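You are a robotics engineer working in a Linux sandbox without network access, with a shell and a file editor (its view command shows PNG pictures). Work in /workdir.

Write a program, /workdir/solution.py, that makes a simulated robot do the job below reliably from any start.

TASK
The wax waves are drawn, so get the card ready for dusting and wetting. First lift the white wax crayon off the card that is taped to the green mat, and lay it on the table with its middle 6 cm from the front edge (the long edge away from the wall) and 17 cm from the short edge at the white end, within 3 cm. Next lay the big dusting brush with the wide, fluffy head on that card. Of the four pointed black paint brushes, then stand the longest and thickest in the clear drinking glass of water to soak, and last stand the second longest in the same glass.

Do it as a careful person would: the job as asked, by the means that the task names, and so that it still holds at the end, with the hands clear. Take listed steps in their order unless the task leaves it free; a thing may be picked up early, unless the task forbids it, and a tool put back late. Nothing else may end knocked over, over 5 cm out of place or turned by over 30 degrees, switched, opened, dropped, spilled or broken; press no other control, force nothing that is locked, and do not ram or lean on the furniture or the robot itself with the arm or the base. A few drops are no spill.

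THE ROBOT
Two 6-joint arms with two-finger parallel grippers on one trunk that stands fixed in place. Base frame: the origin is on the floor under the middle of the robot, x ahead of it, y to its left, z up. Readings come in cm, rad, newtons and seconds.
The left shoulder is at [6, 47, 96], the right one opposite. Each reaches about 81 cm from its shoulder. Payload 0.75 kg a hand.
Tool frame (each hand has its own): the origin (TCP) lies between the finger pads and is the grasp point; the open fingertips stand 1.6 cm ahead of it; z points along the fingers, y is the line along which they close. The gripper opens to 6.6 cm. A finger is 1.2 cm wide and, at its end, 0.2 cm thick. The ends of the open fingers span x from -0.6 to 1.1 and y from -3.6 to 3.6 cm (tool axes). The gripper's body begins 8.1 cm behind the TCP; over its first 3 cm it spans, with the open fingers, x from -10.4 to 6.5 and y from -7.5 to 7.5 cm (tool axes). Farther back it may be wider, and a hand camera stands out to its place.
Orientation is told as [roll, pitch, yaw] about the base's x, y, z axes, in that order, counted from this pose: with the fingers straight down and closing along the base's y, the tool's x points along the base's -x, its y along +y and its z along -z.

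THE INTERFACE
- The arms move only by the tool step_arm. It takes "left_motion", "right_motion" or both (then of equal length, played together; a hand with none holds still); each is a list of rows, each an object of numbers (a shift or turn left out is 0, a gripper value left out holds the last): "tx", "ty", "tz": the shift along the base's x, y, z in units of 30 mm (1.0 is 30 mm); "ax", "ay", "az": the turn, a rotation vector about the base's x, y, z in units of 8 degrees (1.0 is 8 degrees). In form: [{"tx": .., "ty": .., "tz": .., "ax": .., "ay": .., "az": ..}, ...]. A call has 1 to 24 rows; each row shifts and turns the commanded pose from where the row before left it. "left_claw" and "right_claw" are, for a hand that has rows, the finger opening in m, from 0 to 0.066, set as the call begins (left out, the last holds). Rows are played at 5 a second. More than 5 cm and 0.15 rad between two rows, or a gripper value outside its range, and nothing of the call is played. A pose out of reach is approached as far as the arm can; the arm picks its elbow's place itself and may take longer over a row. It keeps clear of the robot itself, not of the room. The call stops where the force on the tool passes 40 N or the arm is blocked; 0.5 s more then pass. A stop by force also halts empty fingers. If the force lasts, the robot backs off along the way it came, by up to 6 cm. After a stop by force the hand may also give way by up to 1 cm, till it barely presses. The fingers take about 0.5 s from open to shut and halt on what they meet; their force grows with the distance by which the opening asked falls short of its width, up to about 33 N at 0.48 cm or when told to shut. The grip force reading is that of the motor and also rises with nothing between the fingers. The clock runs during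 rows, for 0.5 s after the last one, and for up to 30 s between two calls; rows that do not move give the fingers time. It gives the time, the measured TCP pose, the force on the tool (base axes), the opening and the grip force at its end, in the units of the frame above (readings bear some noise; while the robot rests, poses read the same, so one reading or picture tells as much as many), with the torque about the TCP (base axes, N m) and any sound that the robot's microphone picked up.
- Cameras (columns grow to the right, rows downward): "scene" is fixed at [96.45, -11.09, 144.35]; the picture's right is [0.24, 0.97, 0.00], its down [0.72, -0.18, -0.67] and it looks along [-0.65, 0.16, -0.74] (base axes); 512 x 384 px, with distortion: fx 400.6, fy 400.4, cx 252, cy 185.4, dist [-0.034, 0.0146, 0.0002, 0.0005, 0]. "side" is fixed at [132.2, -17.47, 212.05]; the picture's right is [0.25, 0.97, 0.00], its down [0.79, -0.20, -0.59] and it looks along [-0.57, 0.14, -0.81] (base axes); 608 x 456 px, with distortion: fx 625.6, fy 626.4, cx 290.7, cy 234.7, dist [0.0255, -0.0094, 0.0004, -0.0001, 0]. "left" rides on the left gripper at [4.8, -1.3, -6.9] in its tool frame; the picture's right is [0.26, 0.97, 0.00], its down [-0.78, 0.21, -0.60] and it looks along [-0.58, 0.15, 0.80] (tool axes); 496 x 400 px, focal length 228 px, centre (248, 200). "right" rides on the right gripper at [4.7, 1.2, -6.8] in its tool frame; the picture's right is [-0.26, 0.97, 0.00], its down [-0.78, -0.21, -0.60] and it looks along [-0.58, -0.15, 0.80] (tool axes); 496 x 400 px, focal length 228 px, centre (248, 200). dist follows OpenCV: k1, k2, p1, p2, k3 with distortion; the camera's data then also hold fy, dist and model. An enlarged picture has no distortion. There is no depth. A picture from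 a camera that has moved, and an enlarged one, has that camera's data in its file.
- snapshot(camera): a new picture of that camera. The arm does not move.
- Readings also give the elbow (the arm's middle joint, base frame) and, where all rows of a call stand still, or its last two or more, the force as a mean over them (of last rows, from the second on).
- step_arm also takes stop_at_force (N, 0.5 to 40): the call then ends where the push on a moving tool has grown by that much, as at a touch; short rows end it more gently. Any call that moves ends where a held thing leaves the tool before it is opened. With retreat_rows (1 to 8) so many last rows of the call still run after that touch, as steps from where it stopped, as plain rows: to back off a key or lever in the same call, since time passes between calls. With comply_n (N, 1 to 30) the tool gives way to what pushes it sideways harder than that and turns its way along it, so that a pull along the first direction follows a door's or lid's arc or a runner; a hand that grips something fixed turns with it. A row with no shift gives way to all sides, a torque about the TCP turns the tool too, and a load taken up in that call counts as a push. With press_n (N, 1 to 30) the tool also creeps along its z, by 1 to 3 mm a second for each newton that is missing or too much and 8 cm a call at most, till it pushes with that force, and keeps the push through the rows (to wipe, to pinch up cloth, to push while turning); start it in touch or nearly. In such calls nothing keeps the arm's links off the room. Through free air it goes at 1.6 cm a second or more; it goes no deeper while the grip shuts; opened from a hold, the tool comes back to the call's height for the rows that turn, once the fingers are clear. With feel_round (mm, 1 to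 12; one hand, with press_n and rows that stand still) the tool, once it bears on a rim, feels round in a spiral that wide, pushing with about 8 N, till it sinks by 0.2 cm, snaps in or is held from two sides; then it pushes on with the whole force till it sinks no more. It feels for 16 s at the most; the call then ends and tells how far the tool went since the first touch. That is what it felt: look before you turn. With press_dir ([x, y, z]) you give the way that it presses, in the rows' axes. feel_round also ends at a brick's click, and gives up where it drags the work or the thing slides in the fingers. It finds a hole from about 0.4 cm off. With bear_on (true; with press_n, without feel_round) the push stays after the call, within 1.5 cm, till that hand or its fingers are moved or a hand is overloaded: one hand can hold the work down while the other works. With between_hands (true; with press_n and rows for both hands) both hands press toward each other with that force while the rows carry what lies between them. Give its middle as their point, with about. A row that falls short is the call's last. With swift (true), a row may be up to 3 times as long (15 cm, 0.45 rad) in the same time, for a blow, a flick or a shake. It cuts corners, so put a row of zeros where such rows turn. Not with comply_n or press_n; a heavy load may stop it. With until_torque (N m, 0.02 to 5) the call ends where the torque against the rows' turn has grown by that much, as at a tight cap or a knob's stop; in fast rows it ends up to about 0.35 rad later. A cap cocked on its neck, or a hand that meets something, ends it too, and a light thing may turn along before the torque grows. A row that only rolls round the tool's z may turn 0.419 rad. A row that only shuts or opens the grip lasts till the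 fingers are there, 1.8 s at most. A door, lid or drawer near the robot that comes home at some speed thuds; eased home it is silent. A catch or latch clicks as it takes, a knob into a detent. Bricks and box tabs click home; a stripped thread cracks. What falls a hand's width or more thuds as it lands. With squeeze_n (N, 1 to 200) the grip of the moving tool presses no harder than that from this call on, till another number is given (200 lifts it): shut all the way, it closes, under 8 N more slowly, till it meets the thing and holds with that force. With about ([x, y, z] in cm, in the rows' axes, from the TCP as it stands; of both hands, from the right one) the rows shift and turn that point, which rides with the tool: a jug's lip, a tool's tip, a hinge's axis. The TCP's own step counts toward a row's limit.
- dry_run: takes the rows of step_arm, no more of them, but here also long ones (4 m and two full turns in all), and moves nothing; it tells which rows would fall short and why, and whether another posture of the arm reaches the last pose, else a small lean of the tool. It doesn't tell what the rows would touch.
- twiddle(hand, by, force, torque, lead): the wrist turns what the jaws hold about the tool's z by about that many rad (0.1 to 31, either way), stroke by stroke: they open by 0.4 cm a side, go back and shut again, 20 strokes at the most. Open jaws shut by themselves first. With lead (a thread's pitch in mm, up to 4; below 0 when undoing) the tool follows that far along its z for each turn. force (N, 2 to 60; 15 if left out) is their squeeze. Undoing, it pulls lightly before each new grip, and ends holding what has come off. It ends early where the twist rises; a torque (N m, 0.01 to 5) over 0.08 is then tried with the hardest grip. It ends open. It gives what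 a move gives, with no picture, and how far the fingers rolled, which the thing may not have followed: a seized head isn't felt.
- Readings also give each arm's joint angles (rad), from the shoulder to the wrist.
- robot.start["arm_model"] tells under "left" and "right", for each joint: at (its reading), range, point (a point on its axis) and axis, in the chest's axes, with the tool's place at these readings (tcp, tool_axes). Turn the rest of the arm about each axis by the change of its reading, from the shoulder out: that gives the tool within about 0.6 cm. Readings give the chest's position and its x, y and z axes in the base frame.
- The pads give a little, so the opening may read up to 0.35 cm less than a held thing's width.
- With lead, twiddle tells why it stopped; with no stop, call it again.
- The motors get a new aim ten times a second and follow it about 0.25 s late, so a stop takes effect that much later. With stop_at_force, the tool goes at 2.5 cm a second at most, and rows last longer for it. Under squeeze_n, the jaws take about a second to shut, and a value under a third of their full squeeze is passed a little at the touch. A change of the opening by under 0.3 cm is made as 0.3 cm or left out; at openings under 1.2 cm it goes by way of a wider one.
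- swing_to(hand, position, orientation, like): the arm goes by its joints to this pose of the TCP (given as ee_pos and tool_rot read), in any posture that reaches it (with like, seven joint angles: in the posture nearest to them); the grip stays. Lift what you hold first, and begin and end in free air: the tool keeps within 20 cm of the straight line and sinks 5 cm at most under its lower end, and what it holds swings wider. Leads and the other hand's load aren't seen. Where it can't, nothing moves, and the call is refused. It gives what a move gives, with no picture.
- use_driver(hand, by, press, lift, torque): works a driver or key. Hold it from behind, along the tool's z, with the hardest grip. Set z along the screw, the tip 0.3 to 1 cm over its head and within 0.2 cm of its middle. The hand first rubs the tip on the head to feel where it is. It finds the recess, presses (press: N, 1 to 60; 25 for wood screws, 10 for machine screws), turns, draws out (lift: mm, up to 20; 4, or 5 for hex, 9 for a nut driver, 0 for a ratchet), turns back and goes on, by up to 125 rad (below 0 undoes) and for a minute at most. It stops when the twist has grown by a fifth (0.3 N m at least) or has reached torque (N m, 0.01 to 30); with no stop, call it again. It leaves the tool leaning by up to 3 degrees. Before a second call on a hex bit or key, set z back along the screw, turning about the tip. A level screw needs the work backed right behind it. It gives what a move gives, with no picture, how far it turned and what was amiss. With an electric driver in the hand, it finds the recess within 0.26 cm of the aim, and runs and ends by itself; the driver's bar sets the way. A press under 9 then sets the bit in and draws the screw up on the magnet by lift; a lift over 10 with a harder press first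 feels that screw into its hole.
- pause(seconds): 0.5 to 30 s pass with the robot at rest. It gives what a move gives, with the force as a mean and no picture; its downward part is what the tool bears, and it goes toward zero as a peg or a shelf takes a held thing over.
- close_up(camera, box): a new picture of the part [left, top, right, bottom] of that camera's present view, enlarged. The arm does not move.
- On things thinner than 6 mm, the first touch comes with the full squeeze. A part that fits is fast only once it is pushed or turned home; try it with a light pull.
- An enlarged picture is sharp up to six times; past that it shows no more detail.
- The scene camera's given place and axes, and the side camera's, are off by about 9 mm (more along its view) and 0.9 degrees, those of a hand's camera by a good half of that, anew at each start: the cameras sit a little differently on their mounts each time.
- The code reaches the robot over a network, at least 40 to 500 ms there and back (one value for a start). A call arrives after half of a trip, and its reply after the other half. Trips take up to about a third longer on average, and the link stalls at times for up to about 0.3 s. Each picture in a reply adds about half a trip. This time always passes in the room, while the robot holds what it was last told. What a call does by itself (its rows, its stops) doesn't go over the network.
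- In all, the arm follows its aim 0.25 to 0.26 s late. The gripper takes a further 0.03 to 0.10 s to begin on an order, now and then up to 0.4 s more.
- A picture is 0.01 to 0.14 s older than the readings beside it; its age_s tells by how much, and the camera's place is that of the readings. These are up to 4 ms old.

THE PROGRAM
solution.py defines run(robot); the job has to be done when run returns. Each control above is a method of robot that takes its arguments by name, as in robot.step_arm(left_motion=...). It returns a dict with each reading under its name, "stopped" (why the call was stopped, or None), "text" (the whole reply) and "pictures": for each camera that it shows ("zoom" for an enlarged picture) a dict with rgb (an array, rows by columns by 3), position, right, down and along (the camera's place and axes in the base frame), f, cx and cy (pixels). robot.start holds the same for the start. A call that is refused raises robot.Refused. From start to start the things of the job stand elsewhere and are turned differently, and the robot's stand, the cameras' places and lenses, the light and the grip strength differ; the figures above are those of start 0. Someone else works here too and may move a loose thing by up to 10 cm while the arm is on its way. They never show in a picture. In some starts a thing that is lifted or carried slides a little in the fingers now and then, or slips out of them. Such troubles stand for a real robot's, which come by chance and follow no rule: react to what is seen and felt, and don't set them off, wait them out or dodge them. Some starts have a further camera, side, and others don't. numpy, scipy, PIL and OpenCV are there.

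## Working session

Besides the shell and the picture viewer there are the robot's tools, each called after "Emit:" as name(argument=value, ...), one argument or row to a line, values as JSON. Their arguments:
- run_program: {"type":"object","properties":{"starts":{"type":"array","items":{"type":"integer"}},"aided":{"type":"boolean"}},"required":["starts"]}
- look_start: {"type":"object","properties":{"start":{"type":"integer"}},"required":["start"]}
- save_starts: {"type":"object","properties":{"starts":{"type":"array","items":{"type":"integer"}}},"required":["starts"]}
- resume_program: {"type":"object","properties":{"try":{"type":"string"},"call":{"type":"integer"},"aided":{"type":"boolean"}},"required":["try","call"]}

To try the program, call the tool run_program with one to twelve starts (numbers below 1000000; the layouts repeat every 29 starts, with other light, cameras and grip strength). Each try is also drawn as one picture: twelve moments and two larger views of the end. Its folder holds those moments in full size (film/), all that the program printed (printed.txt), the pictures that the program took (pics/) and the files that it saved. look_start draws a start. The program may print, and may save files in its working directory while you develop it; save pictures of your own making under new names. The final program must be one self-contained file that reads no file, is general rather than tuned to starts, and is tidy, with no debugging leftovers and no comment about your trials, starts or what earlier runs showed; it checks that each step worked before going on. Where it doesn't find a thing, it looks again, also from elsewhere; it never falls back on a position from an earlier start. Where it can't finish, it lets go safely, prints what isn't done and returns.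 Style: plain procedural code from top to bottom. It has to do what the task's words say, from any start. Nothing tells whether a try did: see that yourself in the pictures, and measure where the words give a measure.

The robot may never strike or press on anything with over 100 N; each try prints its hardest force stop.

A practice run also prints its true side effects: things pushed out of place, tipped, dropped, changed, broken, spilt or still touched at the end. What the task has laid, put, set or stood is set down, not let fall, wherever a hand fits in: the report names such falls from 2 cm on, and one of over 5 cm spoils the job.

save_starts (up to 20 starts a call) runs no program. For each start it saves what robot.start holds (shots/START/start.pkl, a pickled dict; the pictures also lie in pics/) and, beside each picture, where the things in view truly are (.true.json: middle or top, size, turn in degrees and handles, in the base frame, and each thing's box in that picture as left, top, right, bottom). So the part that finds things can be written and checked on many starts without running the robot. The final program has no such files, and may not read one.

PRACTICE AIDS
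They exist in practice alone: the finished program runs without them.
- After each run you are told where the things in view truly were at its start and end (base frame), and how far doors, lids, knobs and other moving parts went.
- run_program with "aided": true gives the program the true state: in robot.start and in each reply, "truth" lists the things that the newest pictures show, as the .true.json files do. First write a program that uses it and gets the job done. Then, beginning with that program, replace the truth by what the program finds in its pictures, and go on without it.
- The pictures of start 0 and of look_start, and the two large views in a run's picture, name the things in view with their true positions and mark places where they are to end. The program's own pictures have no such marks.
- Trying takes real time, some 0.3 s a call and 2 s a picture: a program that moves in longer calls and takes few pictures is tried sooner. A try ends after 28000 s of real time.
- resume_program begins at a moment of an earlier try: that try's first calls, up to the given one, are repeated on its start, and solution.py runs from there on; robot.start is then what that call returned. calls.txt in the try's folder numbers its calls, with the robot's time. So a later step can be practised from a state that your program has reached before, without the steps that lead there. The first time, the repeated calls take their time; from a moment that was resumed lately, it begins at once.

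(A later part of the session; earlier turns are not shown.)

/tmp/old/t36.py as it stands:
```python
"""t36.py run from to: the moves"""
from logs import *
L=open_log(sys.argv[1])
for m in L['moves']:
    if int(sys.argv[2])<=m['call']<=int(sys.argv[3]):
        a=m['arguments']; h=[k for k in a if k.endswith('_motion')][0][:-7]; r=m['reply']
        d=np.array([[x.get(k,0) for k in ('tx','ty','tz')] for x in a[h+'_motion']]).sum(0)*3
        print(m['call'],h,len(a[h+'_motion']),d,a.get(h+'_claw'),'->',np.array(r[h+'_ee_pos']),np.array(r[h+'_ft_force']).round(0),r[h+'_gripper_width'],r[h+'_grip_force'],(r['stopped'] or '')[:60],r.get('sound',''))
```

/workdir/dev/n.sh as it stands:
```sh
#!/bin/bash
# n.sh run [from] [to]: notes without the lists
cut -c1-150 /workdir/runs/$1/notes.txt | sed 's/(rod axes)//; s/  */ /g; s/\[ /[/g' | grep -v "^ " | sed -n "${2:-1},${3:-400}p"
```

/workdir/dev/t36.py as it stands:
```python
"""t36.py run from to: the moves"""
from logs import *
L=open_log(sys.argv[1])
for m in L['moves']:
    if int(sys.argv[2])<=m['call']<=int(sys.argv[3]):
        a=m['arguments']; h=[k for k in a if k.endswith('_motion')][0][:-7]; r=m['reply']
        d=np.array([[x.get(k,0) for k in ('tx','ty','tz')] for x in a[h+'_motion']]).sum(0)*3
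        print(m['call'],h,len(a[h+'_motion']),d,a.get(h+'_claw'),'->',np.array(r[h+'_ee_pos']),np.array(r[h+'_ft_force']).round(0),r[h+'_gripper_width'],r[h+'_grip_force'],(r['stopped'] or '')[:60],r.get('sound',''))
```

Emit:
run_program(
  starts=[30,53,56,69],
  aided=true,
)

```text
start 30: the program ran to its end; ended at 412 s after 261 calls; force stops 1, the hardest at 40 N; side effects: none; picture: runs/023_start30/film.png
truly, at the start (base frame, cm): white wax crayon middle [60.6, -7.0, 76.7], turned 124.0 degrees; front of the craft table top [85.2, -35.0, 76.0], turned -45.0 degrees; soft dusting brush middle [50.4, -2.5, 77.0], turned 49.0 degrees; watercolour card middle [62.0, -7.1, 76.2], turned -45.0 degrees; thick paint brush middle [54.9, 14.9, 76.6], turned 136.0 degrees; brush glass top [41.7, 10.6, 77.2], turned -39.0 degrees; medium paint brush middle [44.2, 2.9, 76.4], turned 44.0 degrees; brush glass middle [41.7, 10.6, 80.6], turned -39.0 degrees; left-edge tape strip middle [58.3, -3.2, 76.3], turned -135.0 degrees; flat greeting card middle [64.3, 19.1, 76.0], turned -48.0 degrees; bottom-edge tape strip middle [57.1, -12.0, 76.2], turned -45.0 degrees; small craft mat middle [62.2, -7.0, 76.1], turned -45.0 degrees
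truly, at the end (base frame, cm): white wax crayon middle [38.7, 1.7, 76.4], turned 41.0 degrees; soft dusting brush middle [59.9, -9.1, 77.3], turned 45.0 degrees; watercolour card middle [61.3, -7.3, 76.2], turned -45.0 degrees; thick paint brush middle [44.6, 12.9, 86.2], turned -137.0 degrees; brush glass top [41.7, 10.6, 77.2], turned -39.0 degrees; medium paint brush middle [42.9, 7.7, 85.2], turned 131.0 degrees; brush glass middle [41.7, 10.6, 80.6], turned -39.0 degrees
Trying again, as something has moved while the hand was on its way.
   call 118 STOPPED stopped in row 21 (left hand): the held thing left the tool; the commanded pose is now the measured one
Trying again, as the left hand was stopped (stopped in row 21 (left hand): the held thing left the tool; the commanded pose is now the measured one).
   call 139 STOPPED stopped in row 8 (left hand): the held thing left the tool; the commanded pose is now the measured one
Trying again, as the left hand was stopped (stopped in row 8 (left hand): the held thing left the tool; the commanded pose is now the measured one).
   call 203 STOPPED stopped in row 18 (right hand): the force on the tool passed its limit at 40 N (the readings are from after the stop); the commanded pose is now the measured one
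Trying again, as the right hand was stopped (stopped in row 18 (right hand): the force on the tool passed its limit at 40 N (the readings are from after the stop); the commanded pose is now the measured one).
Done: lay the white crayon near the table's front edge.
Done: lay the dusting brush on the card.
Done: stand the longest paint brush in the glass.
Done: stand the second longest paint brush in the glass.
cpu 48.0 pictures 106 MB 428

start 53: the program ran to its end; ended at 425 s after 234 calls; force stops 0; side effects: none; picture: runs/023_start53/film.png
truly, at the start (base frame, cm): white wax crayon middle [37.9, -17.8, 76.7], turned 79.0 degrees; front of the craft table top [35.5, -55.0, 76.0], turned -90.0 degrees; soft dusting brush middle [29.7, -5.0, 77.0], turned -5.0 degrees; watercolour card middle [38.8, -18.9, 76.2], turned -90.0 degrees; thick paint brush middle [48.0, 2.9, 76.6], turned -90.0 degrees; brush glass top [29.8, 15.8, 77.2], turned 16.0 degrees; medium paint brush middle [29.4, 4.3, 76.4], turned -2.0 degrees; brush glass middle [29.8, 15.8, 80.6], turned 16.0 degrees; bottom-edge tape strip middle [31.8, -18.9, 76.2], turned -90.0 degrees; left-edge tape strip middle [39.0, -13.5, 76.3], turned 180.0 degrees; small craft mat middle [39.0, -19.0, 76.1], turned -90.0 degrees; right-edge tape strip middle [38.9, -24.4, 76.3], turned -180.0 degrees; top-edge tape strip middle [45.7, -18.9, 76.2], turned -90.0 degrees; flat greeting card middle [59.0, -2.0, 76.0], turned -93.0 degrees; practice card middle [61.0, -16.0, 76.0], turned -86.0 degrees; fine paint brush middle [62.2, -32.7, 76.3], turned 4.0 degrees
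truly, at the end (base frame, cm): white wax crayon middle [27.9, 3.9, 76.4], turned 109.0 degrees; soft dusting brush middle [38.6, -19.0, 77.2], turned 0.0 degrees; watercolour card middle [39.8, -19.1, 76.2], turned -90.0 degrees; thick paint brush middle [31.9, 18.8, 86.2], turned -124.0 degrees; brush glass top [29.8, 15.8, 77.2], turned 16.0 degrees; medium paint brush middle [29.8, 12.7, 85.2], turned 108.0 degrees; brush glass middle [29.8, 15.8, 80.6], turned 16.0 degrees; bottom-edge tape strip middle [32.8, -19.0, 76.2], turned -90.0 degrees; right-edge tape strip middle [40.0, -24.5, 76.3], turned -179.0 degrees; small craft mat middle [40.0, -19.2, 76.1], turned -90.0 degrees
Done: lay the white crayon near the table's front edge.
Done: lay the dusting brush on the card.
Done: stand the longest paint brush in the glass.
Done: stand the second longest paint brush in the glass.
cpu 79.0 pictures 101 MB 492

start 56: the program ran to its end; ended at 458 s after 244 calls; force stops 1, the hardest at 40 N; side effects: none; picture: runs/023_start56/film.png
truly, at the start (base frame, cm): white wax crayon middle [37.9, -17.8, 76.7], turned 79.0 degrees; front of the craft table top [35.5, -55.0, 76.0], turned -90.0 degrees; soft dusting brush middle [29.1, -7.2, 77.0], turned -7.0 degrees; watercolour card middle [38.8, -18.9, 76.2], turned -90.0 degrees; thick paint brush middle [48.7, 4.1, 76.6], turned 87.0 degrees; brush glass top [28.8, 16.4, 77.2], turned -175.0 degrees; medium paint brush middle [35.1, 2.2, 76.4], turned 23.0 degrees; brush glass middle [28.8, 16.4, 80.6], turned -175.0 degrees; bottom-edge tape strip middle [31.8, -18.9, 76.2], turned -90.0 degrees; left-edge tape strip middle [39.0, -13.5, 76.3], turned 180.0 degrees; small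 craft mat middle [39.0, -19.0, 76.1], turned -90.0 degrees; right-edge tape strip middle [38.9, -24.4, 76.3], turned -180.0 degrees; top-edge tape strip middle [45.7, -18.9, 76.2], turned -90.0 degrees; flat greeting card middle [59.0, -2.0, 76.0], turned -93.0 degrees; practice card middle [61.0, -16.0, 76.0], turned -86.0 degrees
truly, at the end (base frame, cm): white wax crayon middle [28.4, 3.4, 76.4], turned 29.0 degrees; front of the craft table top [35.5, -55.0, 76.0], turned -90.0 degrees; soft dusting brush middle [40.8, -18.8, 77.2], turned 180.0 degrees; watercolour card middle [39.4, -18.7, 76.2], turned -90.0 degrees; thick paint brush middle [26.1, 13.9, 86.2], turned 44.0 degrees; brush glass top [28.8, 16.4, 77.2], turned -175.0 degrees; medium paint brush middle [31.6, 17.6, 85.2], turned -143.0 degrees; brush glass middle [28.8, 16.4, 80.6], turned -175.0 degrees; right-edge tape strip middle [39.5, -24.2, 76.3], turned -179.0 degrees; small craft mat middle [39.6, -18.8, 76.1], turned -90.0 degrees; bottom-edge tape strip middle [32.4, -18.7, 76.2], turned -90.0 degrees; top-edge tape strip middle [46.3, -18.7, 76.2], turned -90.0 degrees; left-edge tape strip middle [39.5, -13.2, 76.3], turned -180.0 degrees
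   call 114 STOPPED stopped in row 9 (left hand): the held thing left the tool; the commanded pose is now the measured one
Trying again, as the left hand was stopped (stopped in row 9 (left hand): the held thing left the tool; the commanded pose is now the measured one).
   call 182 STOPPED stopped in row 3 (right hand): the force on the tool passed its limit at 40 N (the readings are from after the stop); the commanded pose is now the measured one
Trying again, as the right hand was stopped (stopped in row 3 (right hand): the force on the tool passed its limit at 40 N (the readings are from after the stop); the commanded pose is now the measured one).
Done: lay the white crayon near the table's front edge.
Done: lay the dusting brush on the card.
Done: stand the longest paint brush in the glass.
Done: stand the second longest paint brush in the glass.
cpu 42.6 pictures 93 MB 439

start 69: the program ran to its end; ended at 461 s after 266 calls; force stops 0; side effects: none; picture: runs/023_start69/film.png
truly, at the start (base frame, cm): white wax crayon middle [37.9, -17.8, 76.7], turned 79.0 degrees; front of the craft table top [35.5, -55.0, 76.0], turned -90.0 degrees; soft dusting brush middle [31.5, -5.8, 77.0], turned -5.0 degrees; watercolour card middle [38.8, -18.9, 76.2], turned -90.0 degrees; thick paint brush middle [49.0, 5.4, 76.6], turned 91.0 degrees; brush glass top [42.0, 15.2, 77.2], turned -94.0 degrees; medium paint brush middle [35.4, 2.4, 76.4], turned -7.0 degrees; bottom-edge tape strip middle [31.8, -18.9, 76.2], turned -90.0 degrees; left-edge tape strip middle [39.0, -13.5, 76.3], turned 180.0 degrees; small craft mat middle [39.0, -19.0, 76.1], turned -90.0 degrees; right-edge tape strip middle [38.9, -24.4, 76.3], turned -180.0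 degrees; top-edge tape strip middle [45.7, -18.9, 76.2], turned -90.0 degrees; brush glass middle [42.0, 15.2, 80.6], turned -94.0 degrees; practice card middle [61.0, -16.0, 76.0], turned -86.0 degrees; flat greeting card middle [59.0, -2.0, 76.0], turned -93.0 degrees
truly, at the end (base frame, cm): white wax crayon middle [27.2, 1.7, 76.4], turned 169.0 degrees; soft dusting brush middle [39.8, -24.1, 77.2], turned 163.0 degrees; watercolour card middle [38.7, -23.0, 76.2], turned -109.0 degrees; thick paint brush middle [44.6, 17.8, 86.2], turned -135.0 degrees; brush glass top [42.0, 15.2, 77.2], turned -94.0 degrees; medium paint brush middle [42.8, 18.2, 85.3], turned -127.0 degrees; right-edge tape strip middle [37.0, -28.2, 76.3], turned 161.0 degrees; bottom-edge tape strip middle [32.1, -20.7, 76.2], turned -109.0 degrees; small craft mat middle [38.8, -23.2, 76.1], turned -109.0 degrees; top-edge tape strip middle [45.2, -25.3, 76.2], turned -109.0 degrees; left-edge tape strip middle [40.6, -17.9, 76.2], turned 161.0 degrees; brush glass middle [42.0, 15.2, 80.6], turned -94.0 degrees
   call 84 STOPPED stopped in row 5 (right hand): the held thing left the tool; the commanded pose is now the measured one
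Trying again, as the right hand was stopped (stopped in row 5 (right hand): the held thing left the tool; the commanded pose is now the measured one).
Trying again, as something has moved while the hand was coming down.
Done: lay the white crayon near the table's front edge.
Done: lay the dusting brush on the card.
Done: stand the longest paint brush in the glass.
Done: stand the second longest paint brush in the glass.
cpu 49.2 pictures 109 MB 495
```

```bash
cd /workdir && for s in 30 56 69 53; do echo "== $s"; dev/n.sh 023_start$s | grep -v "search scene.*q 0\.[6-9]\|assumed" | cut -c1-140; done
```

```text
== 30
[6 v2 15s] calibrate left 36 48 1.1
[35 v16 73s] search scene white crayon q 1.00 shown 1.00 err [-0.62 0.1 -0.08] yaw 124.3/124.0 pitch -0.0/0
[35 v16 73s] round set()
[35 v16 73s] plan white crayon right -1.0 [10. -26. 0.] 8.09
[39 v18 86s] own white crayon q 0.70 shown 1.00 err [-0.37 0.01 -0.08] yaw 125.3/124.0 pitch 0.0/0
[48 v20 97s] shut right off [0.26 0.25 0.3 ] 0.73 0.8 23.5
[57 v24 111s] release white crayon q 0.00 shown 0.00 err [-0.6 -0.06 0.19] yaw 40.2/41.0 pitch 0.2/29
[65 v27 121s] round set()
[65 v27 121s] plan dusting brush right -3.5 [20. 0. 0.] 1.83
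[68 v29 127s] own dusting brush q 0.81 shown 1.00 err [0.53 -0.16 0.01] yaw 49.7/49.0 pitch 2.9/3
[78 v31 140s] shut right off [0.24 0.11 0.11] 1.62 1.68 18.1
[87 v35 150s] release dusting brush q 0.00 shown 0.00 err [0.03 -0.11 0.22] yaw 45.1/45.0 pitch 3.5/9
[95 v38 161s] round set()
[95 v38 161s] plan longest paint brush left -1.0 [-10. 0. 180.] 2.25
[99 v40 172s] follow left longest paint q -1.00 shown 0.66 err [-1.26 -2.32 -0.05] yaw 134.9/134.0 pitch 0.0/0
[99 v40 172s] search scene longest paint none
[99 v40 172s] search left longest paint none
[99 v40 172s] changed {'longest paint brush'} ['glass', 'second longest paint brush', 'white crayon', 'dusting brush'] [0.05 0.05 0.18 0.03 
Trying again, as something has moved while the hand was on its way.
[104 v44 179s] round set()
[104 v44 179s] plan longest paint brush left -2.5 [-10. 15. 180.] 2.14
[107 v46 187s] own longest paint q 0.75 shown 0.86 err [-0.07 -0.13 -0.05] yaw 133.6/134.0 pitch -0.0/0
[116 v48 198s] shut left off [0.36 0.04 0.29] 0.99 1.04 19.7
Trying again, as the left hand was stopped (stopped in row 21 (left hand): the held thing left the tool; the commanded pose is now the measu
[125 v52 216s] round set()
[125 v52 216s] plan longest paint brush left -2.5 [-10. 0. 0.] 0.75
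[128 v54 222s] own longest paint q 0.90 shown 0.77 err [0.33 -0.18 -0.05] yaw -163.8/-164.0 pitch 0.0/135
[138 v56 235s] shut left off [0.19 0.12 0.34] 0.96 1.04 20.4
Trying again, as the left hand was stopped (stopped in row 8 (left hand): the held thing left the tool; the commanded pose is now the measur
[145 v60 242s] round set()
[145 v60 242s] plan longest paint brush left -2.5 [-10. 0. 0.] 0.63
[148 v62 248s] own longest paint q 0.90 shown 0.77 err [0.36 -0.2 -0.05] yaw -162.2/-162.0 pitch -0.0/135
[158 v64 261s] shut left off [0.3 0.04 0.33] 0.96 1.04 19.8
[166 v69 271s] hold 1.25 0.02 1.57 longest paint q 0.00 shown 0.00 err [0.68 -0.06 0.15] yaw -135.3/-133.0 pitch -62.5/96
[176 v75 283s] release longest paint q 0.00 shown 0.00 err [0.58 -0.16 0.08] yaw -135.5/-134.0 pitch -60.3/97
[187 v79 299s] standing left longest paint q 0.73 shown 1.00 err [0.07 0.06 0.1 ] yaw -135.6/-137.0 pitch -53.3/123
[188 v79 302s] round set()
[188 v79 302s] plan second longest paint brush right -3.5 [20. 8. 0.] 2.15
[191 v81 306s] follow scene white crayon q 0.55 shown 1.00 err [-0.74 -0.11 0.02] yaw 39.4/41.0 pitch 0.0/30
[191 v81 306s] own second longest q 0.91 shown 1.00 err [0.19 -0.13 0.02] yaw 43.7/44.0 pitch 0.6/1
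[201 v83 319s] shut right off [0.16 0.17 0.14] 0.59 0.68 30.8
Trying again, as the right hand was stopped (stopped in row 18 (right hand): the force on the tool passed its limit at 40 N (the readings ar
[206 v83 334s] release second longest q 0.00 shown 0.00 err [0.1 -0.1 0.05] yaw 44.1/44.0 pitch 1.0/2
[216 v87 348s] standing left longest paint q 0.75 shown 1.00 err [0.07 0.07 0.1 ] yaw -135.6/-137.0 pitch -53.3/123
[217 v87 351s] round set()
[217 v87 351s] plan second longest paint brush right -3.5 [20. 8. 0.] 2.18
[220 v89 355s] follow scene white crayon q 0.54 shown 1.00 err [-0.77 -0.08 0.02] yaw 41.4/41.0 pitch 0.0/30
[220 v89 355s] own second longest q 0.93 shown 1.00 err [0.35 -0.13 0.02] yaw 44.6/44.0 pitch 0.6/1
[230 v91 368s] shut right off [0.04 0.2 0.08] 0.63 0.68 25.3
[239 v96 380s] hold 0.25 0.0 1.21 second longest q 0.00 shown 0.00 err [0.23 -0.13 -0.03] yaw 129.0/129.0 pitch -64.2/80
[249 v102 392s] release second longest q 0.00 shown 0.00 err [0.26 -0.03 0.02] yaw 120.8/121.0 pitch -64.4/84
[260 v106 408s] standing left longest paint q 0.60 shown 1.00 err [0.1 -0.03 0.04] yaw -139.9/-137.0 pitch -53.1/123
[260 v106 408s] standing left second longest q 0.57 shown 1.00 err [-0.05 -0.16 -0.09] yaw 132.4/131.0 pitch -53.4/76
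[261 v106 412s] round set()
Done: lay the white crayon near the table's front edge.
Done: lay the dusting brush on the card.
Done: stand the longest paint brush in the glass.
Done: stand the second longest paint brush in the glass.
cpu 48.0 pictures 106 MB 428
== 56
[33 v15 75s] rival second longest third longest 0.88 0.73
[34 v16 75s] round set()
[34 v16 75s] plan white crayon right 0.0 [-10. 0. 180.] 0.14
[38 v18 93s] own white crayon q 0.85 shown 1.00 err [0.56 0.17 -0.08] yaw -101.0/79.0 pitch -0.0/0
[48 v20 107s] shut right off [0.12 0.27 0.28] 0.74 0.8 24.3
[57 v24 121s] release white crayon q 0.00 shown 0.00 err [0.51 0.27 -0.02] yaw -150.7/29.0 pitch -0.5/16
[66 v27 137s] round set()
[66 v27 137s] plan dusting brush right -0.5 [-10. 0. 180.] 0.07
[71 v29 152s] own dusting brush q 0.82 shown 0.76 err [1.19 0.06 0. ] yaw -5.7/-7.0 pitch 2.9/3
[76 v31 158s] changed set() ['glass', 'dusting brush', 'longest paint brush', 'second longest paint brush', 'white crayon'] [0.01 1.32 0.01 
[81 v31 166s] shut right off [-0.04 0.04 0.21] 1.76 1.9 19.5
[91 v35 185s] release dusting brush q 0.00 shown 0.00 err [-0.47 0.28 0.23] yaw -180.0/180.0 pitch 2.3/3
[100 v38 199s] round set()
[100 v38 199s] plan longest paint brush left -2.5 [-10. -8. 0.] 2.89
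[103 v40 205s] follow scene white crayon q 0.19 shown 1.00 err [1.61 -0.07 0.02] yaw -150.9/29.0 pitch -0.0/38
[103 v40 205s] search scene white crayon none
[103 v40 205s] search left white crayon none
[103 v40 205s] own longest paint q 0.84 shown 0.77 err [0.17 -0.16 -0.05] yaw 87.5/87.0 pitch 0.0/0
[113 v42 221s] shut left off [0.21 -0.15 0.49] 0.97 1.04 20.1
Trying again, as the left hand was stopped (stopped in row 9 (left hand): the held thing left the tool; the commanded pose is now the measur
[120 v45 231s] follow scene second longest q -1.00 shown 1.00 err [2.98 6.48 -0.01] yaw 22.5/20.0 pitch 0.6/1
[120 v45 231s] follow left second longest q -1.00 shown 1.00 err [2.98 6.48 -0.01] yaw 22.5/20.0 pitch 0.6/1
[120 v45 231s] follow right second longest q -1.00 shown 1.00 err [2.98 6.48 -0.01] yaw 22.5/20.0 pitch 0.6/1
[122 v47 231s] round set()
[122 v47 231s] plan longest paint brush left -2.5 [-10. -8. 0.] 2.63
[125 v49 240s] own longest paint q 0.89 shown 0.77 err [0.16 0.06 -0.05] yaw 86.0/86.0 pitch -0.0/0
[135 v51 255s] shut left off [0.14 -0.1 0.4 ] 0.97 1.04 20.2
[143 v56 266s] hold 0.5 -0.02 1.52 longest paint q 0.00 shown 0.00 err [0.01 -0.08 -0.07] yaw 30.4/31.0 pitch -61.2/69
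[153 v62 281s] release longest paint q 0.00 shown 0.00 err [0.1 0.04 0.06] yaw 43.8/45.0 pitch -60.1/64
[164 v66 300s] standing left longest paint q 0.59 shown 1.00 err [0.04 -0.04 0.03] yaw 43.2/44.0 pitch -53.1/65
[165 v66 305s] round set()
[165 v66 305s] plan second longest paint brush right -3.5 [10. 0. 0.] 0.27
[169 v68 314s] own second longest q 0.97 shown 1.00 err [0.58 -0.3 0.02] yaw 19.9/20.0 pitch 0.6/1
[179 v70 330s] shut right off [0.06 0.07 0.15] 0.65 0.68 23.9
Trying again, as the right hand was stopped (stopped in row 3 (right hand): the force on the tool passed its limit at 40 N (the readings are
[187 v70 353s] release second longest q 0.00 shown 0.00 err [-0.14 -0.22 0.13] yaw 19.4/19.0 pitch 1.0/1
[198 v74 375s] standing left longest paint q 0.58 shown 1.00 err [0.04 0.32 0.05] yaw 43.5/44.0 pitch -53.3/65
[199 v74 380s] round set()
[199 v74 380s] plan second longest paint brush right -3.5 [10. 0. 0.] 0.27
[203 v76 389s] own second longest q 0.96 shown 1.00 err [0.59 -0.32 0.02] yaw 19.4/19.0 pitch 0.6/1
[213 v78 404s] shut right off [0.15 0.18 0.18] 0.65 0.68 23.3
[222 v83 417s] hold 0.0 0.02 0.55 second longest q 0.00 shown 0.00 err [-0.27 0.34 0.25] yaw -146.9/-146.0 pitch -62.2/74
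[228 v86 427s] leg right off [0.01 -0.11 1.47] turn [0.98 -0.65 0.19]
[232 v89 431s] release second longest q 0.00 shown 0.00 err [-0.3 0.24 0.2 ] yaw -151.6/-150.0 pitch -64.0/77
[243 v93 452s] standing left longest paint q 0.49 shown 1.00 err [-0.01 -0.22 -0.11] yaw 47.2/44.0 pitch -53.1/65
[243 v93 452s] standing left second longest q 0.55 shown 1.00 err [-0.19 0.49 0.28] yaw -136.3/-143.0 pitch -56.8/54
[244 v93 458s] round set()
Done: lay the white crayon near the table's front edge.
Done: lay the dusting brush on the card.
Done: stand the longest paint brush in the glass.
Done: stand the second longest paint brush in the glass.
cpu 42.6 pictures 93 MB 439
== 69
[33 v15 75s] rival second longest third longest 0.95 0.85
[34 v16 75s] search scene white crayon q 1.02 shown 1.00 err [0.8 0.06 -0.08] yaw -100.7/79.0 pitch -0.0/0
[34 v16 75s] round set()
[34 v16 75s] plan white crayon right 1.0 [0. 0. 180.] 0.1
[38 v18 94s] own white crayon q 0.80 shown 1.00 err [0.51 0.17 -0.08] yaw -100.8/79.0 pitch -0.0/0
[48 v20 109s] shut right off [0.19 0.26 0.28] 0.75 0.8 20.6
[57 v24 123s] release white crayon q 0.00 shown 0.00 err [1.01 -0. 0.27] yaw -10.6/169.0 pitch 0.4/10
[65 v27 134s] round set()
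[65 v27 134s] plan dusting brush right -0.5 [0. 0. 180.] 0.07
[68 v29 140s] follow scene white crayon q 0.23 shown 1.00 err [0.27 -0.15 0.02] yaw -15.0/169.0 pitch -0.0/2
[68 v29 140s] search scene white crayon none
[68 v29 140s] search right white crayon none
[68 v29 140s] own dusting brush q 1.00 shown 0.76 err [0.9 -0.05 -0.02] yaw -5.3/-5.0 pitch 2.9/3
[73 v31 148s] changed set() ['glass', 'dusting brush', 'longest paint brush', 'second longest paint brush', 'white crayon'] [0. 1.3 0.02 0. 
[78 v31 156s] shut right off [0.18 0.18 0.27] 1.74 1.9 19.5
[81 v32 162s] calibrate scene 88 199 7.85
[82 v33 162s] calibrate left 84 166 15.3
Trying again, as the right hand was stopped (stopped in row 5 (right hand): the held thing left the tool; the commanded pose is now the meas
[90 v36 175s] calibrate scene 106 199 30.82
[90 v36 175s] calibrate left 90 182 47.43
[90 v36 175s] calibrate right 99 175 14.86
[91 v37 175s] round set()
[91 v37 175s] plan dusting brush right -0.5 [0. 0. 0.] 0.0
[94 v38 186s] calibrate scene 90 176 29.18
[95 v39 186s] calibrate right 15 87 25.15
[95 v39 186s] own dusting brush q 0.88 shown 0.87 err [0.47 -0.16 0.02] yaw 2.1/3.0 pitch 2.9/45
[99 v40 193s] calibrate scene 84 152 24.16
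[100 v41 193s] calibrate right 8 45 16.16
[105 v41 201s] shut right off [0.22 0.22 0.31] 1.77 1.9 18.8
[108 v42 206s] calibrate scene 133 177 34.29
[109 v43 206s] calibrate left 113 167 37.07
[112 v44 210s] calibrate scene 117 162 28.62
[114 v45 213s] release dusting brush q 0.00 shown 0.00 err [0.17 -0.33 0.35] yaw -0.0/0.0 pitch 3.4/45
[122 v48 224s] calibrate scene 160 202 24.61
[122 v48 224s] calibrate left 128 182 25.01
[122 v48 224s] calibrate right 120 194 18.21
[122 v48 224s] round set()
[122 v48 224s] plan longest paint brush left -2.5 [-10. -8. 180.] 2.7
[125 v49 236s] calibrate scene 135 169 21.55
[126 v50 236s] calibrate left 19 67 5.0
[126 v50 236s] own longest paint q 0.91 shown 0.86 err [-0.31 0.12 -0.05] yaw 91.8/91.0 pitch 0.0/0
[131 v52 242s] changed set() ['glass', 'longest paint brush', 'second longest paint brush', 'white crayon', 'dusting brush'] [0. 0.48 0. 0. 
Trying again, as something has moved while the hand was coming down.
[137 v55 251s] calibrate scene 161 202 0.04
[137 v55 251s] calibrate left 119 177 0.27
[137 v55 251s] calibrate right 150 193 3.67
[137 v55 251s] round set()
[137 v55 251s] plan dusting brush right -0.5 [0. 0. 0.] 0.0
[139 v56 256s] calibrate scene 130 177 0.03
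[140 v57 256s] calibrate right 40 79 1.09
[140 v57 256s] own dusting brush q 0.90 shown 0.87 err [0.85 -0.17 0.01] yaw -0.0/1.0 pitch 2.9/45
[144 v58 263s] calibrate scene 115 160 0.02
[145 v59 263s] calibrate right 22 45 1.8
[150 v59 271s] shut right off [0.17 0.28 0.33] 1.74 1.9 19.8
[154 v60 281s] calibrate scene 125 160 0.53
[154 v60 281s] calibrate scene 125 160 0.04
[155 v61 281s] calibrate left 131 175 0.74
[158 v62 286s] calibrate scene 119 149 0.43
[158 v62 286s] calibrate scene 119 149 0.05
[159 v63 286s] calibrate right 23 47 3.14
[160 v63 290s] release dusting brush q 0.00 shown 0.00 err [-0.69 0.22 0.33] yaw 161.8/162.0 pitch 2.5/45
[168 v66 300s] calibrate scene 157 206 0.18
[168 v66 300s] calibrate scene 157 206 0.05
[168 v66 300s] calibrate left 71 127 0.35
[168 v66 300s] calibrate right 125 172 3.53
[168 v66 300s] round set()
[168 v66 300s] plan longest paint brush left -1.0 [-10. -8. 180.] 2.59
[170 v67 307s] calibrate scene 134 174 0.17
[170 v67 307s] calibrate scene 134 174 0.06
[171 v68 307s] calibrate left 34 71 6.32
[171 v68 307s] own longest paint q 0.90 shown 0.86 err [-0.3 0. -0.05] yaw 91.0/91.0 pitch -0.0/0
[175 v69 313s] calibrate scene 140 181 0.16
[175 v69 313s] calibrate scene 140 181 0.06
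[181 v70 322s] shut left off [0.08 -0.14 0.4 ] 1.01 1.13 19.3
[186 v71 335s] calibrate scene 160 206 0.14
[186 v71 335s] calibrate scene 160 206 0.05
[190 v75 335s] hold 1.0 -0.03 1.57 longest paint q 0.00 shown 0.00 err [0.46 -0.03 0.16] yaw -167.5/-167.0 pitch -63.0/62
[193 v76 345s] calibrate scene 161 206 0.11
[193 v76 345s] calibrate scene 161 206 0.09
[197 v80 345s] hold -0.25 0.02 1.57 longest paint q 0.00 shown 0.00 err [0.14 -0.15 0.28] yaw -136.2/-136.0 pitch -59.7/60
[200 v81 353s] calibrate scene 161 206 0.08
[200 v81 353s] calibrate scene 161 206 0.07
[204 v84 356s] calibrate scene 162 206 0.08
[204 v84 356s] calibrate scene 162 206 0.06
[207 v86 360s] release longest paint q 0.00 shown 0.00 err [0.23 0.05 0.28] yaw -135.4/-135.0 pitch -60.1/61
[217 v89 378s] calibrate scene 157 206 0.06
[217 v89 378s] calibrate scene 157 206 0.05
[217 v89 378s] calibrate left 130 182 0.49
[217 v89 378s] calibrate right 93 119 2.24
[219 v90 383s] standing left longest paint q 0.66 shown 1.00 err [0.12 -0.06 -0.05] yaw -132.2/-136.0 pitch -53.3/53
[220 v90 386s] round set()
[220 v90 386s] plan second longest paint brush left -0.5 [10. -8. 0.] 0.99
[223 v91 394s] calibrate scene 146 196 0.04
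[223 v91 394s] calibrate scene 146 196 0.13
[224 v92 394s] own second longest q 0.91 shown 0.91 err [0.54 -0.03 0.02] yaw -7.1/-7.0 pitch 0.6/1
[228 v93 402s] calibrate scene 141 190 0.04
[228 v93 402s] calibrate scene 141 190 0.07
[234 v94 410s] shut left off [0.09 -0.2 0.44] 0.75 0.85 21.7
[239 v95 422s] calibrate scene 161 206 0.05
[239 v95 422s] calibrate scene 161 206 0.08
[243 v99 422s] hold 0.5 0.0 1.1 second longest q 0.00 shown 0.00 err [-0.05 -0.03 0.41] yaw -124.7/-123.0 pitch -62.9/64
[246 v100 429s] calibrate scene 161 206 0.05
[246 v100 429s] calibrate scene 161 206 0.07
[250 v103 433s] calibrate scene 162 206 0.05
[250 v103 433s] calibrate scene 162 206 0.06
[253 v105 436s] release second longest q 0.00 shown 0.00 err [-0.05 0.11 0.34] yaw -120.6/-119.0 pitch -64.2/66
[263 v108 453s] calibrate scene 156 206 0.04
[263 v108 453s] calibrate scene 156 206 0.05
[263 v108 453s] calibrate left 105 157 0.13
[263 v108 453s] calibrate right 94 118 2.39
[265 v109 457s] standing left longest paint q 0.57 shown 1.00 err [0.12 0.3 0.08] yaw -131.9/-135.0 pitch -54.1/53
[265 v109 457s] standing left second longest q 0.59 shown 1.00 err [0.25 0.1 -0.2 ] yaw -120.7/-127.0 pitch -52.6/58
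[266 v109 461s] round set()
Done: lay the white crayon near the table's front edge.
Done: lay the dusting brush on the card.
Done: stand the longest paint brush in the glass.
Done: stand the second longest paint brush in the glass.
cpu 49.2 pictures 109 MB 495
== 53
[29 v12 69s] search scene glass q 1.01 shown 1.00 err [-0.08 -0.07 0. ]
[33 v16 69s] round set()
[33 v16 69s] plan white crayon right -1.0 [10. 0. 0.] 0.22
[37 v18 86s] own white crayon q 0.58 shown 1.00 err [-0.32 -0.14 -0.08] yaw 79.6/79.0 pitch -0.0/0
[42 v20 92s] follow right white crayon q 0.40 shown 1.00 err [-0.33 0.13 -0.08] yaw 79.9/79.0 pitch -0.0/0
[42 v20 92s] search scene white crayon none
[43 v21 92s] search right white crayon q 0.73 shown 1.00 err [0.3 0.2 -0.08] yaw -100.8/79.0 pitch -0.0/0
[48 v21 102s] shut right off [0.26 0.28 0.29] 0.75 0.8 20.9
[52 v23 110s] follow left second longest q -0.29 shown 1.00 err [0.12 0. 0.02] yaw -2.1/-2.0 pitch 0.6/1
[52 v23 110s] search scene second longest none
[52 v23 110s] search left second longest none
[52 v23 110s] changed {'second longest paint brush'} ['glass', 'dusting brush', 'longest paint brush'] [0.15 0.04 0.03 0.89]
[60 v27 121s] release white crayon q 0.00 shown 0.00 err [-0.31 -0.26 -0.06] yaw 49.2/49.0 pitch 1.0/9
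[68 v30 133s] follow scene white crayon q 0.38 shown 1.00 err [-0.91 -0.12 -0.68] yaw 48.2/49.0 pitch 0.0/11
[68 v30 133s] follow left white crayon q -0.20 shown 1.00 err [-1.47 0.12 -0.68] yaw 48.1/49.0 pitch 0.0/11
[68 v30 133s] follow right white crayon q -0.08 shown 1.00 err [-0.59 -0.26 -0.68] yaw 48.0/49.0 pitch -0.0/11
[70 v32 133s] refused scene white crayon q 0.37 shown 1.00 err [0.9 0.08 -0.68] yaw -130.3/49.0 pitch 0.0/11
[71 v33 133s] refused scene white crayon q 0.37 shown 1.00 err [-21.37 -12.52 -0.68] yaw 116.4/49.0 pitch 0.0/11
[71 v33 133s] search scene white crayon none
[71 v33 133s] search left white crayon none
[71 v33 133s] search right white crayon none
[71 v33 133s] round set()
[71 v33 133s] plan dusting brush right -0.5 [10. 0. 0.] 0.08
[74 v35 144s] follow scene white crayon q 0.37 shown 1.00 err [-0.97 -0.09 -0.68] yaw 51.5/49.0 pitch 0.0/11
[74 v35 144s] follow right white crayon q -0.15 shown 1.00 err [-0.41 -0.58 -0.68] yaw 43.6/49.0 pitch -0.0/11
[74 v35 144s] search scene white crayon none
[74 v35 144s] search right white crayon none
[74 v35 144s] own dusting brush q 0.85 shown 0.89 err [1.15 0.03 -0. ] yaw -5.6/-5.0 pitch 2.9/3
[84 v37 159s] shut right off [0.09 0.05 0.21] 1.77 1.9 20.4
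[88 v39 166s] follow scene white crayon q 0.40 shown 1.00 err [-0.87 -0.2 -0.68] yaw 49.1/49.0 pitch -0.0/11
[88 v39 166s] follow left white crayon q -0.27 shown 1.00 err [-3.36 -0.44 -0.68] yaw -136.4/49.0 pitch -0.0/11
[89 v40 166s] refused scene white crayon q 0.40 shown 1.00 err [-0.89 -0.1 -0.68] yaw 49.6/49.0 pitch -0.0/11
[90 v41 166s] refused scene white crayon q 0.39 shown 1.00 err [21.24 12.77 -0.68] yaw -64.2/49.0 pitch -0.0/11
[90 v41 166s] search scene white crayon none
[90 v41 166s] search left white crayon none
[94 v43 174s] follow scene white crayon q 0.32 shown 1.00 err [-0.87 -0.16 -0.68] yaw 49.7/49.0 pitch -0.0/11
[95 v44 174s] refused scene white crayon q 0.35 shown 1.00 err [21.36 12.55 -0.68] yaw -63.6/49.0 pitch -0.0/11
[96 v45 174s] refused scene white crayon q 0.36 shown 1.00 err [-0.89 -0.1 -0.68] yaw 49.5/49.0 pitch -0.0/11
[96 v45 174s] search scene white crayon none
[96 v45 174s] search right white crayon none
[97 v45 179s] release dusting brush q 0.00 shown 0.00 err [-0.2 -0.19 0.23] yaw 0.3/0.0 pitch 3.4/3
[106 v48 194s] follow scene white crayon q 0.37 shown 1.00 err [-0.9 -0.17 -0.68] yaw 48.1/49.0 pitch -0.0/11
[106 v48 194s] follow left white crayon q -0.38 shown 1.00 err [-1.39 0.1 -0.68] yaw 48.1/49.0 pitch 0.0/11
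[106 v48 194s] follow right white crayon q -0.07 shown 1.00 err [-0.74 -0.24 -0.68] yaw 51.6/49.0 pitch 0.0/11
[107 v49 194s] refused scene white crayon q 0.37 shown 1.00 err [0.9 0.1 -0.68] yaw -130.2/49.0 pitch -0.0/11
[107 v49 194s] search scene white crayon none
[107 v49 194s] search left white crayon none
[107 v49 194s] search right white crayon none
[107 v49 194s] round set()
[107 v49 194s] plan longest paint brush left -2.5 [20. 8. 180.] 1.41
[110 v51 204s] follow scene white crayon q 0.36 shown 1.00 err [-0.88 -0.19 -0.68] yaw 48.1/49.0 pitch -0.0/11
[110 v51 204s] search scene white crayon none
[110 v51 204s] search left white crayon none
[110 v51 204s] own longest paint q 0.70 shown 0.86 err [0.01 0.23 -0.05] yaw -89.3/-90.0 pitch -0.0/0
[115 v53 211s] follow scene white crayon q 0.36 shown 1.00 err [-0.88 -0.18 -0.68] yaw 48.4/49.0 pitch -0.0/11
[115 v53 211s] search scene white crayon none
[115 v53 211s] search left white crayon none
[120 v53 221s] shut left off [0.22 -0.23 0.48] 0.99 1.04 19.0
[126 v56 230s] follow scene white crayon q 0.34 shown 1.00 err [-0.86 -0.19 -0.68] yaw 49.2/49.0 pitch 0.0/11
[126 v56 230s] search scene white crayon none
[126 v56 230s] search left white crayon none
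[126 v56 230s] search right white crayon none
[128 v58 230s] hold 0.25 -0.01 1.54 longest paint q 0.00 shown 0.00 err [0.21 0.02 0.4 ] yaw -123.1/-125.0 pitch -59.9/59
[133 v61 238s] follow scene white crayon q 0.36 shown 1.00 err [-0.86 -0.18 -0.68] yaw 49.3/49.0 pitch -0.0/11
[133 v61 238s] search scene white crayon none
[133 v61 238s] search left white crayon none
[133 v61 238s] search right white crayon none
[137 v64 244s] follow scene white crayon q 0.35 shown 1.00 err [-0.88 -0.17 -0.68] yaw 48.4/49.0 pitch 0.0/11
[137 v64 244s] search scene white crayon none
[137 v64 244s] search left white crayon none
[137 v64 244s] search right white crayon none
[138 v64 250s] release longest paint q 0.00 shown 0.00 err [0.13 0.01 0.36] yaw -121.5/-124.0 pitch -60.1/59
[148 v67 266s] follow scene white crayon q 0.40 shown 1.00 err [-0.88 -0.19 -0.68] yaw 49.1/49.0 pitch 0.0/11
[148 v67 266s] follow left white crayon q -0.23 shown 1.00 err [-1.26 0.16 -0.68] yaw 48.9/49.0 pitch 0.0/11
[148 v67 266s] follow right white crayon q -0.17 shown 1.00 err [-0.74 -0.24 -0.68] yaw 52.3/49.0 pitch -0.0/11
[149 v68 266s] refused scene white crayon q 0.39 shown 1.00 err [0.9 0.1 -0.68] yaw -130.3/49.0 pitch 0.0/11
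[149 v68 266s] search scene white crayon none
[149 v68 266s] search left white crayon none
[149 v68 266s] search right white crayon none
[151 v69 276s] standing left longest paint q 0.57 shown 1.00 err [0. -0.31 -0.04] yaw -120.9/-124.0 pitch -53.1/53
[152 v69 281s] round set()
[152 v69 281s] plan second longest paint brush left -5.0 [0. 0. 180.] 1.52
[157 v71 295s] follow scene white crayon q 0.25 shown 1.00 err [-0.86 -0.18 -0.68] yaw 49.1/49.0 pitch -0.0/11
[157 v71 295s] search scene white crayon none
[157 v71 295s] search left white crayon none
[157 v71 295s] own second longest q 0.66 shown 0.56 err [2.59 0.1 0.02] yaw -2.2/-2.0 pitch 0.6/45
[162 v73 303s] follow scene white crayon q 0.17 shown 1.00 err [-0.88 -0.16 -0.68] yaw 48.3/49.0 pitch -0.0/11
[162 v73 303s] search scene white crayon none
[162 v73 303s] search left white crayon none
[167 v73 312s] shut left off [0.16 -0.19 0.23] 0.57 0.6 18.7
[174 v76 326s] follow scene white crayon q -1.16 shown 1.00 err [4.15 5.43 0.02] yaw 51.5/21.0 pitch -0.0/47
[175 v77 326s] changed set() ['glass', 'white crayon', 'dusting brush', 'longest paint brush'] [0. 8.81 0.06 0. 0.01]
[177 v79 326s] hold 0.5 0.02 0.87 second longest q 0.00 shown 0.00 err [0.3 -0. 0.18] yaw 106.9/107.0 pitch -61.1/89
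[187 v85 340s] release second longest q 0.00 shown 0.00 err [0.33 -0.04 0.17] yaw 104.3/104.0 pitch -64.0/90
[199 v89 364s] standing left longest paint q 0.43 shown 1.00 err [-0.03 0. -0.03] yaw -120.5/-124.0 pitch -53.3/53
[199 v89 364s] standing left second longest q 0.47 shown 1.00 err [0.05 -0.04 0.09] yaw 107.4/108.0 pitch -53.4/73
[200 v89 369s] round set()
[200 v89 369s] plan white crayon right 0.0 [-10. 0. 180.] 0.17
[204 v91 378s] own white crayon q 0.83 shown 1.00 err [0.25 0.12 0.02] yaw -159.1/21.0 pitch 0.0/47
[214 v93 391s] shut right off [0.12 0.25 0.2 ] 0.73 0.8 21.7
[223 v97 405s] release white crayon q 0.00 shown 0.00 err [0.94 0.16 0.16] yaw -71.0/109.0 pitch 0.1/43
[233 v101 422s] standing left longest paint q 0.50 shown 1.00 err [-0.01 0.03 -0.06] yaw -120.5/-124.0 pitch -53.3/53
[233 v101 422s] standing left second longest q 0.49 shown 1.00 err [0.07 -0.06 0.07] yaw 107.4/108.0 pitch -53.4/73
[234 v101 425s] round set()
Done: lay the white crayon near the table's front edge.
Done: lay the dusting brush on the card.
Done: stand the longest paint brush in the glass.
Done: stand the second longest paint brush in the glass.
cpu 79.0 pictures 101 MB 492
```

```bash
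cd /workdir && export OPENBLAS_NUM_THREADS=1 && python dev/t36.py 023_start30 114 119; python dev/t36.py 023_start30 136 140; python dev/t36.py 023_start30 199 208; echo; python dev/t36.py 023_start56 111 116;  python dev/t36.py 023_start56 177 189; echo;  python dev/t36.py 023_start69 76 86; cat runs/023_start30/printed.txt | tail -5; ls runs/023_start30 runs/023_start30/film
```

```text
114 left 4 [-0.32  0.22 -1.27] None -> [51.04 15.98 77.93] [ 8. -2. 14.] 2.54 0.1  
115 left 3 [0 0 0] 0.015945454545454544 -> [51.2  16.11 77.81] [ 1.  3. 12.] 1.62 0.0  
116 left 3 [0 0 0] 0.0 -> [51.24 16.11 77.72] [ 3.  3. 11.] 0.99 19.7  
117 left 10 [1.24 1.8  8.51] None -> [51.34 17.98 82.91] [-0. -1. -9.] 0.99 19.9  
118 left 24 [ 1.25  7.44 14.03] None -> [55.61 29.69 93.2 ] [ 1. -1.  0.] 0.0 14.2 stopped in row 21 (left hand): the held thing left the tool; 
119 left 24 [-26.03  -2.63  20.16] None -> [ 30.04  26.79 113.9 ] [  3. -10.   5.] 0.0 14.5  
136 left 1 [ 0.45 -0.03  1.04] None -> [59.59 32.8  77.58] [-11.   3.   7.] 2.57 1.2  
137 left 3 [0 0 0] 0.015945454545454544 -> [59.65 32.87 77.58] [ 7. -2.  7.] 1.68 1.9  
138 left 3 [0 0 0] 0.0 -> [59.65 32.96 77.6 ] [-4.  2.  5.] 0.96 20.4  
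139 left 9 [-1.16 -0.45  7.39] None -> [58.55 32.41 83.  ] [-3. -0.  3.] 0.0 26.0 stopped in row 8 (left hand): the held thing left the tool;  
140 left 14 [-26.98   2.32  29.5 ] None -> [ 32.12  34.75 112.78] [ 7. -6.  8.] 0.0 25.7  
199 right 1 [ 0.12 -0.04  0.73] None -> [41.44  0.67 77.72] [-6. -7.  2.] 2.18 0.1  
200 right 3 [0 0 0] 0.01234 -> [41.41  0.74 77.73] [-5. -6.  1.] 1.29 0.1  
201 right 3 [0 0 0] 0.0 -> [41.47  0.76 77.77] [-10. -13.   2.] 0.59 30.8  
202 right 9 [-0.88 -2.42  7.  ] None -> [40.55 -1.57 83.31] [13. 16. -6.] 0.59 29.7  
203 right 24 [10.51  6.88 15.97] None -> [55.23  2.83 90.8 ] [-22. -28.  -1.] 0.59 30.2 stopped in row 18 (right hand): the force on the tool passed 
204 right 17 [-15.61  -3.61  -7.65] None -> [39.85 -1.39 83.46] [-12. -17.   1.] 0.59 29.8  
205 right 6 [ 1.16  1.67 -3.79] None -> [40.59  0.51 79.51] [-12. -16.   5.] 0.59 30.3  
206 right 4 [ 0.77  0.42 -2.01] None -> [41.34  1.05 77.9 ] [-12. -17.   7.] 0.59 29.6  
207 right 1 [-0.07  0.1   0.74] None -> [41.35  1.07 77.91] [-6. -8.  1.] 0.59 30.3  
208 right 5 [0 0 0] 0.015899999999999997 -> [41.35  1.09 77.92] [-4. -6.  2.] 1.62 0.0  

111 left 1 [0.17 0.07 0.78] None -> [48.47  0.75 78.04] [ 7. -9.  7.] 2.65 1.7  
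112 left 3 [0 0 0] 0.015945454545454544 -> [48.48  0.7  78.03] [ 6. -7.  3.] 1.6 0.1  
113 left 3 [0 0 0] 0.0 -> [48.49  0.68 78.23] [-17.  19.   3.] 0.97 20.1  
114 left 9 [-0.65  1.37  7.4 ] None -> [47.63  2.08 83.36] [-11.  13.  -1.] 0.0 21.9 stopped in row 9 (left hand): the held thing left the tool;  
115 left 16 [-10.81  33.05  27.97] None -> [ 37.45  34.94 112.16] [12. -1.  3.] 0.0 21.8  
116 left 1 [0 0 0] 0.066 -> [ 37.44  34.93 112.16] [ 9.  0. -0.] 6.61 0.0  
177 right 1 [ 0.08 -0.05  0.6 ] None -> [31.28 -6.42 77.74] [-5. -9.  6.] 2.16 1.8  
178 right 3 [0 0 0] 0.01234 -> [31.29 -6.41 77.75] [-3. -8.  3.] 1.28 0.0  
179 right 3 [0 0 0] 0.0 -> [31.29 -6.39 77.74] [-1. -4.  4.] 0.65 23.9  
180 right 9 [-1.14 -0.03  7.59] None -> [30.09 -6.74 83.6 ] [  1.  -1. -10.] 0.65 24.5  
181 right 24 [ 5.73 24.52 15.09] None -> [ 36.31  18.29 100.  ] [8. 7. 5.] 0.65 24.1  
182 right 3 [-1.84  0.31  2.15] None -> [34.47 18.93 99.18] [-4. -7. -1.] 0.65 23.7 stopped in row 3 (right hand): the force on the tool passed  
183 right 3 [0.02 0.06 0.15] None -> [ 34.46  18.91 100.16] [-21. -30.  -5.] 0.65 24.4  
184 right 24 [ -4.39 -24.43 -13.05] None -> [29.96 -5.9  86.28] [11. 17. -4.] 0.63 24.2  
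185 right 3 [-0.47 -1.43 -3.1 ] None -> [29.57 -6.93 85.15] [2. 3. 4.] 0.63 23.6  
186 right 7 [ 1.26  0.38 -5.6 ] None -> [30.62 -6.55 79.43] [-0.  1.  6.] 0.63 23.5  
187 right 5 [ 0.69  0.74 -1.84] None -> [31.11 -6.15 77.77] [ -9. -14.  11.] 0.65 23.4  
188 right 1 [-0.12  0.07  0.6 ] None -> [31.15 -6.11 77.77] [-2. -3.  8.] 0.65 23.6  
189 right 5 [0 0 0] 0.0165 -> [31.16 -6.06 77.77] [-3. -3.  5.] 1.64 0.1  

76 right 1 [ 0.08 -0.03  0.62] None -> [30.22 -5.49 77.56] [0. 0. 8.] 3.42 4.2  
77 right 3 [0 0 0] 0.024474999999999997 -> [30.25 -5.41 77.57] [ 0. -0.  6.] 2.49 1.2  
78 right 3 [0 0 0] 0.0 -> [30.26 -5.38 77.57] [-3. -6.  4.] 1.74 19.5  
79 right 9 [-0.27  0.37  7.72] None -> [29.78 -5.35 83.47] [ 1.  2. -8.] 1.71 19.0  
80 right 11 [  7.33 -13.92  -1.32] None -> [ 37.06 -18.87  82.86] [11. 10. -4.] 1.71 19.5  
83 right 4 [-0.23 -0.4  -1.64] None -> [ 37.1  -18.96  82.77] [2. 2. 5.] 1.71 19.5  
84 right 5 [-0.02 -0.03 -3.22] None -> [ 37.1  -19.02  79.78] [-1. -1.  0.] 0.0 7.2 stopped in row 5 (right hand): the held thing left the tool; 
85 right 9 [-0.23  0.24  7.32] None -> [ 36.74 -19.16  85.79] [-0. -0. -9.] 0.0 7.4  
86 right 13 [-13.64 -15.63  26.21] None -> [ 23.6  -34.2  113.66] [3. 3. 8.] 0.0 6.9  
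Done: lay the white crayon near the table's front edge.
Done: lay the dusting brush on the card.
Done: stand the longest paint brush in the glass.
Done: stand the second longest paint brush in the glass.
cpu 48.0 pictures 106 MB 428
runs/023_start30:
calls.txt
film
film.png
log.pkl
notes.txt
pics
printed.txt
solution.py

runs/023_start30/film:
00_0s.png
01_26s.png
02_48s.png
03_76s.png
04_96s.png
05_127s.png
06_151s.png
07_191s.png
08_229s.png
09_286s.png
10_336s.png
11_412s.png
```

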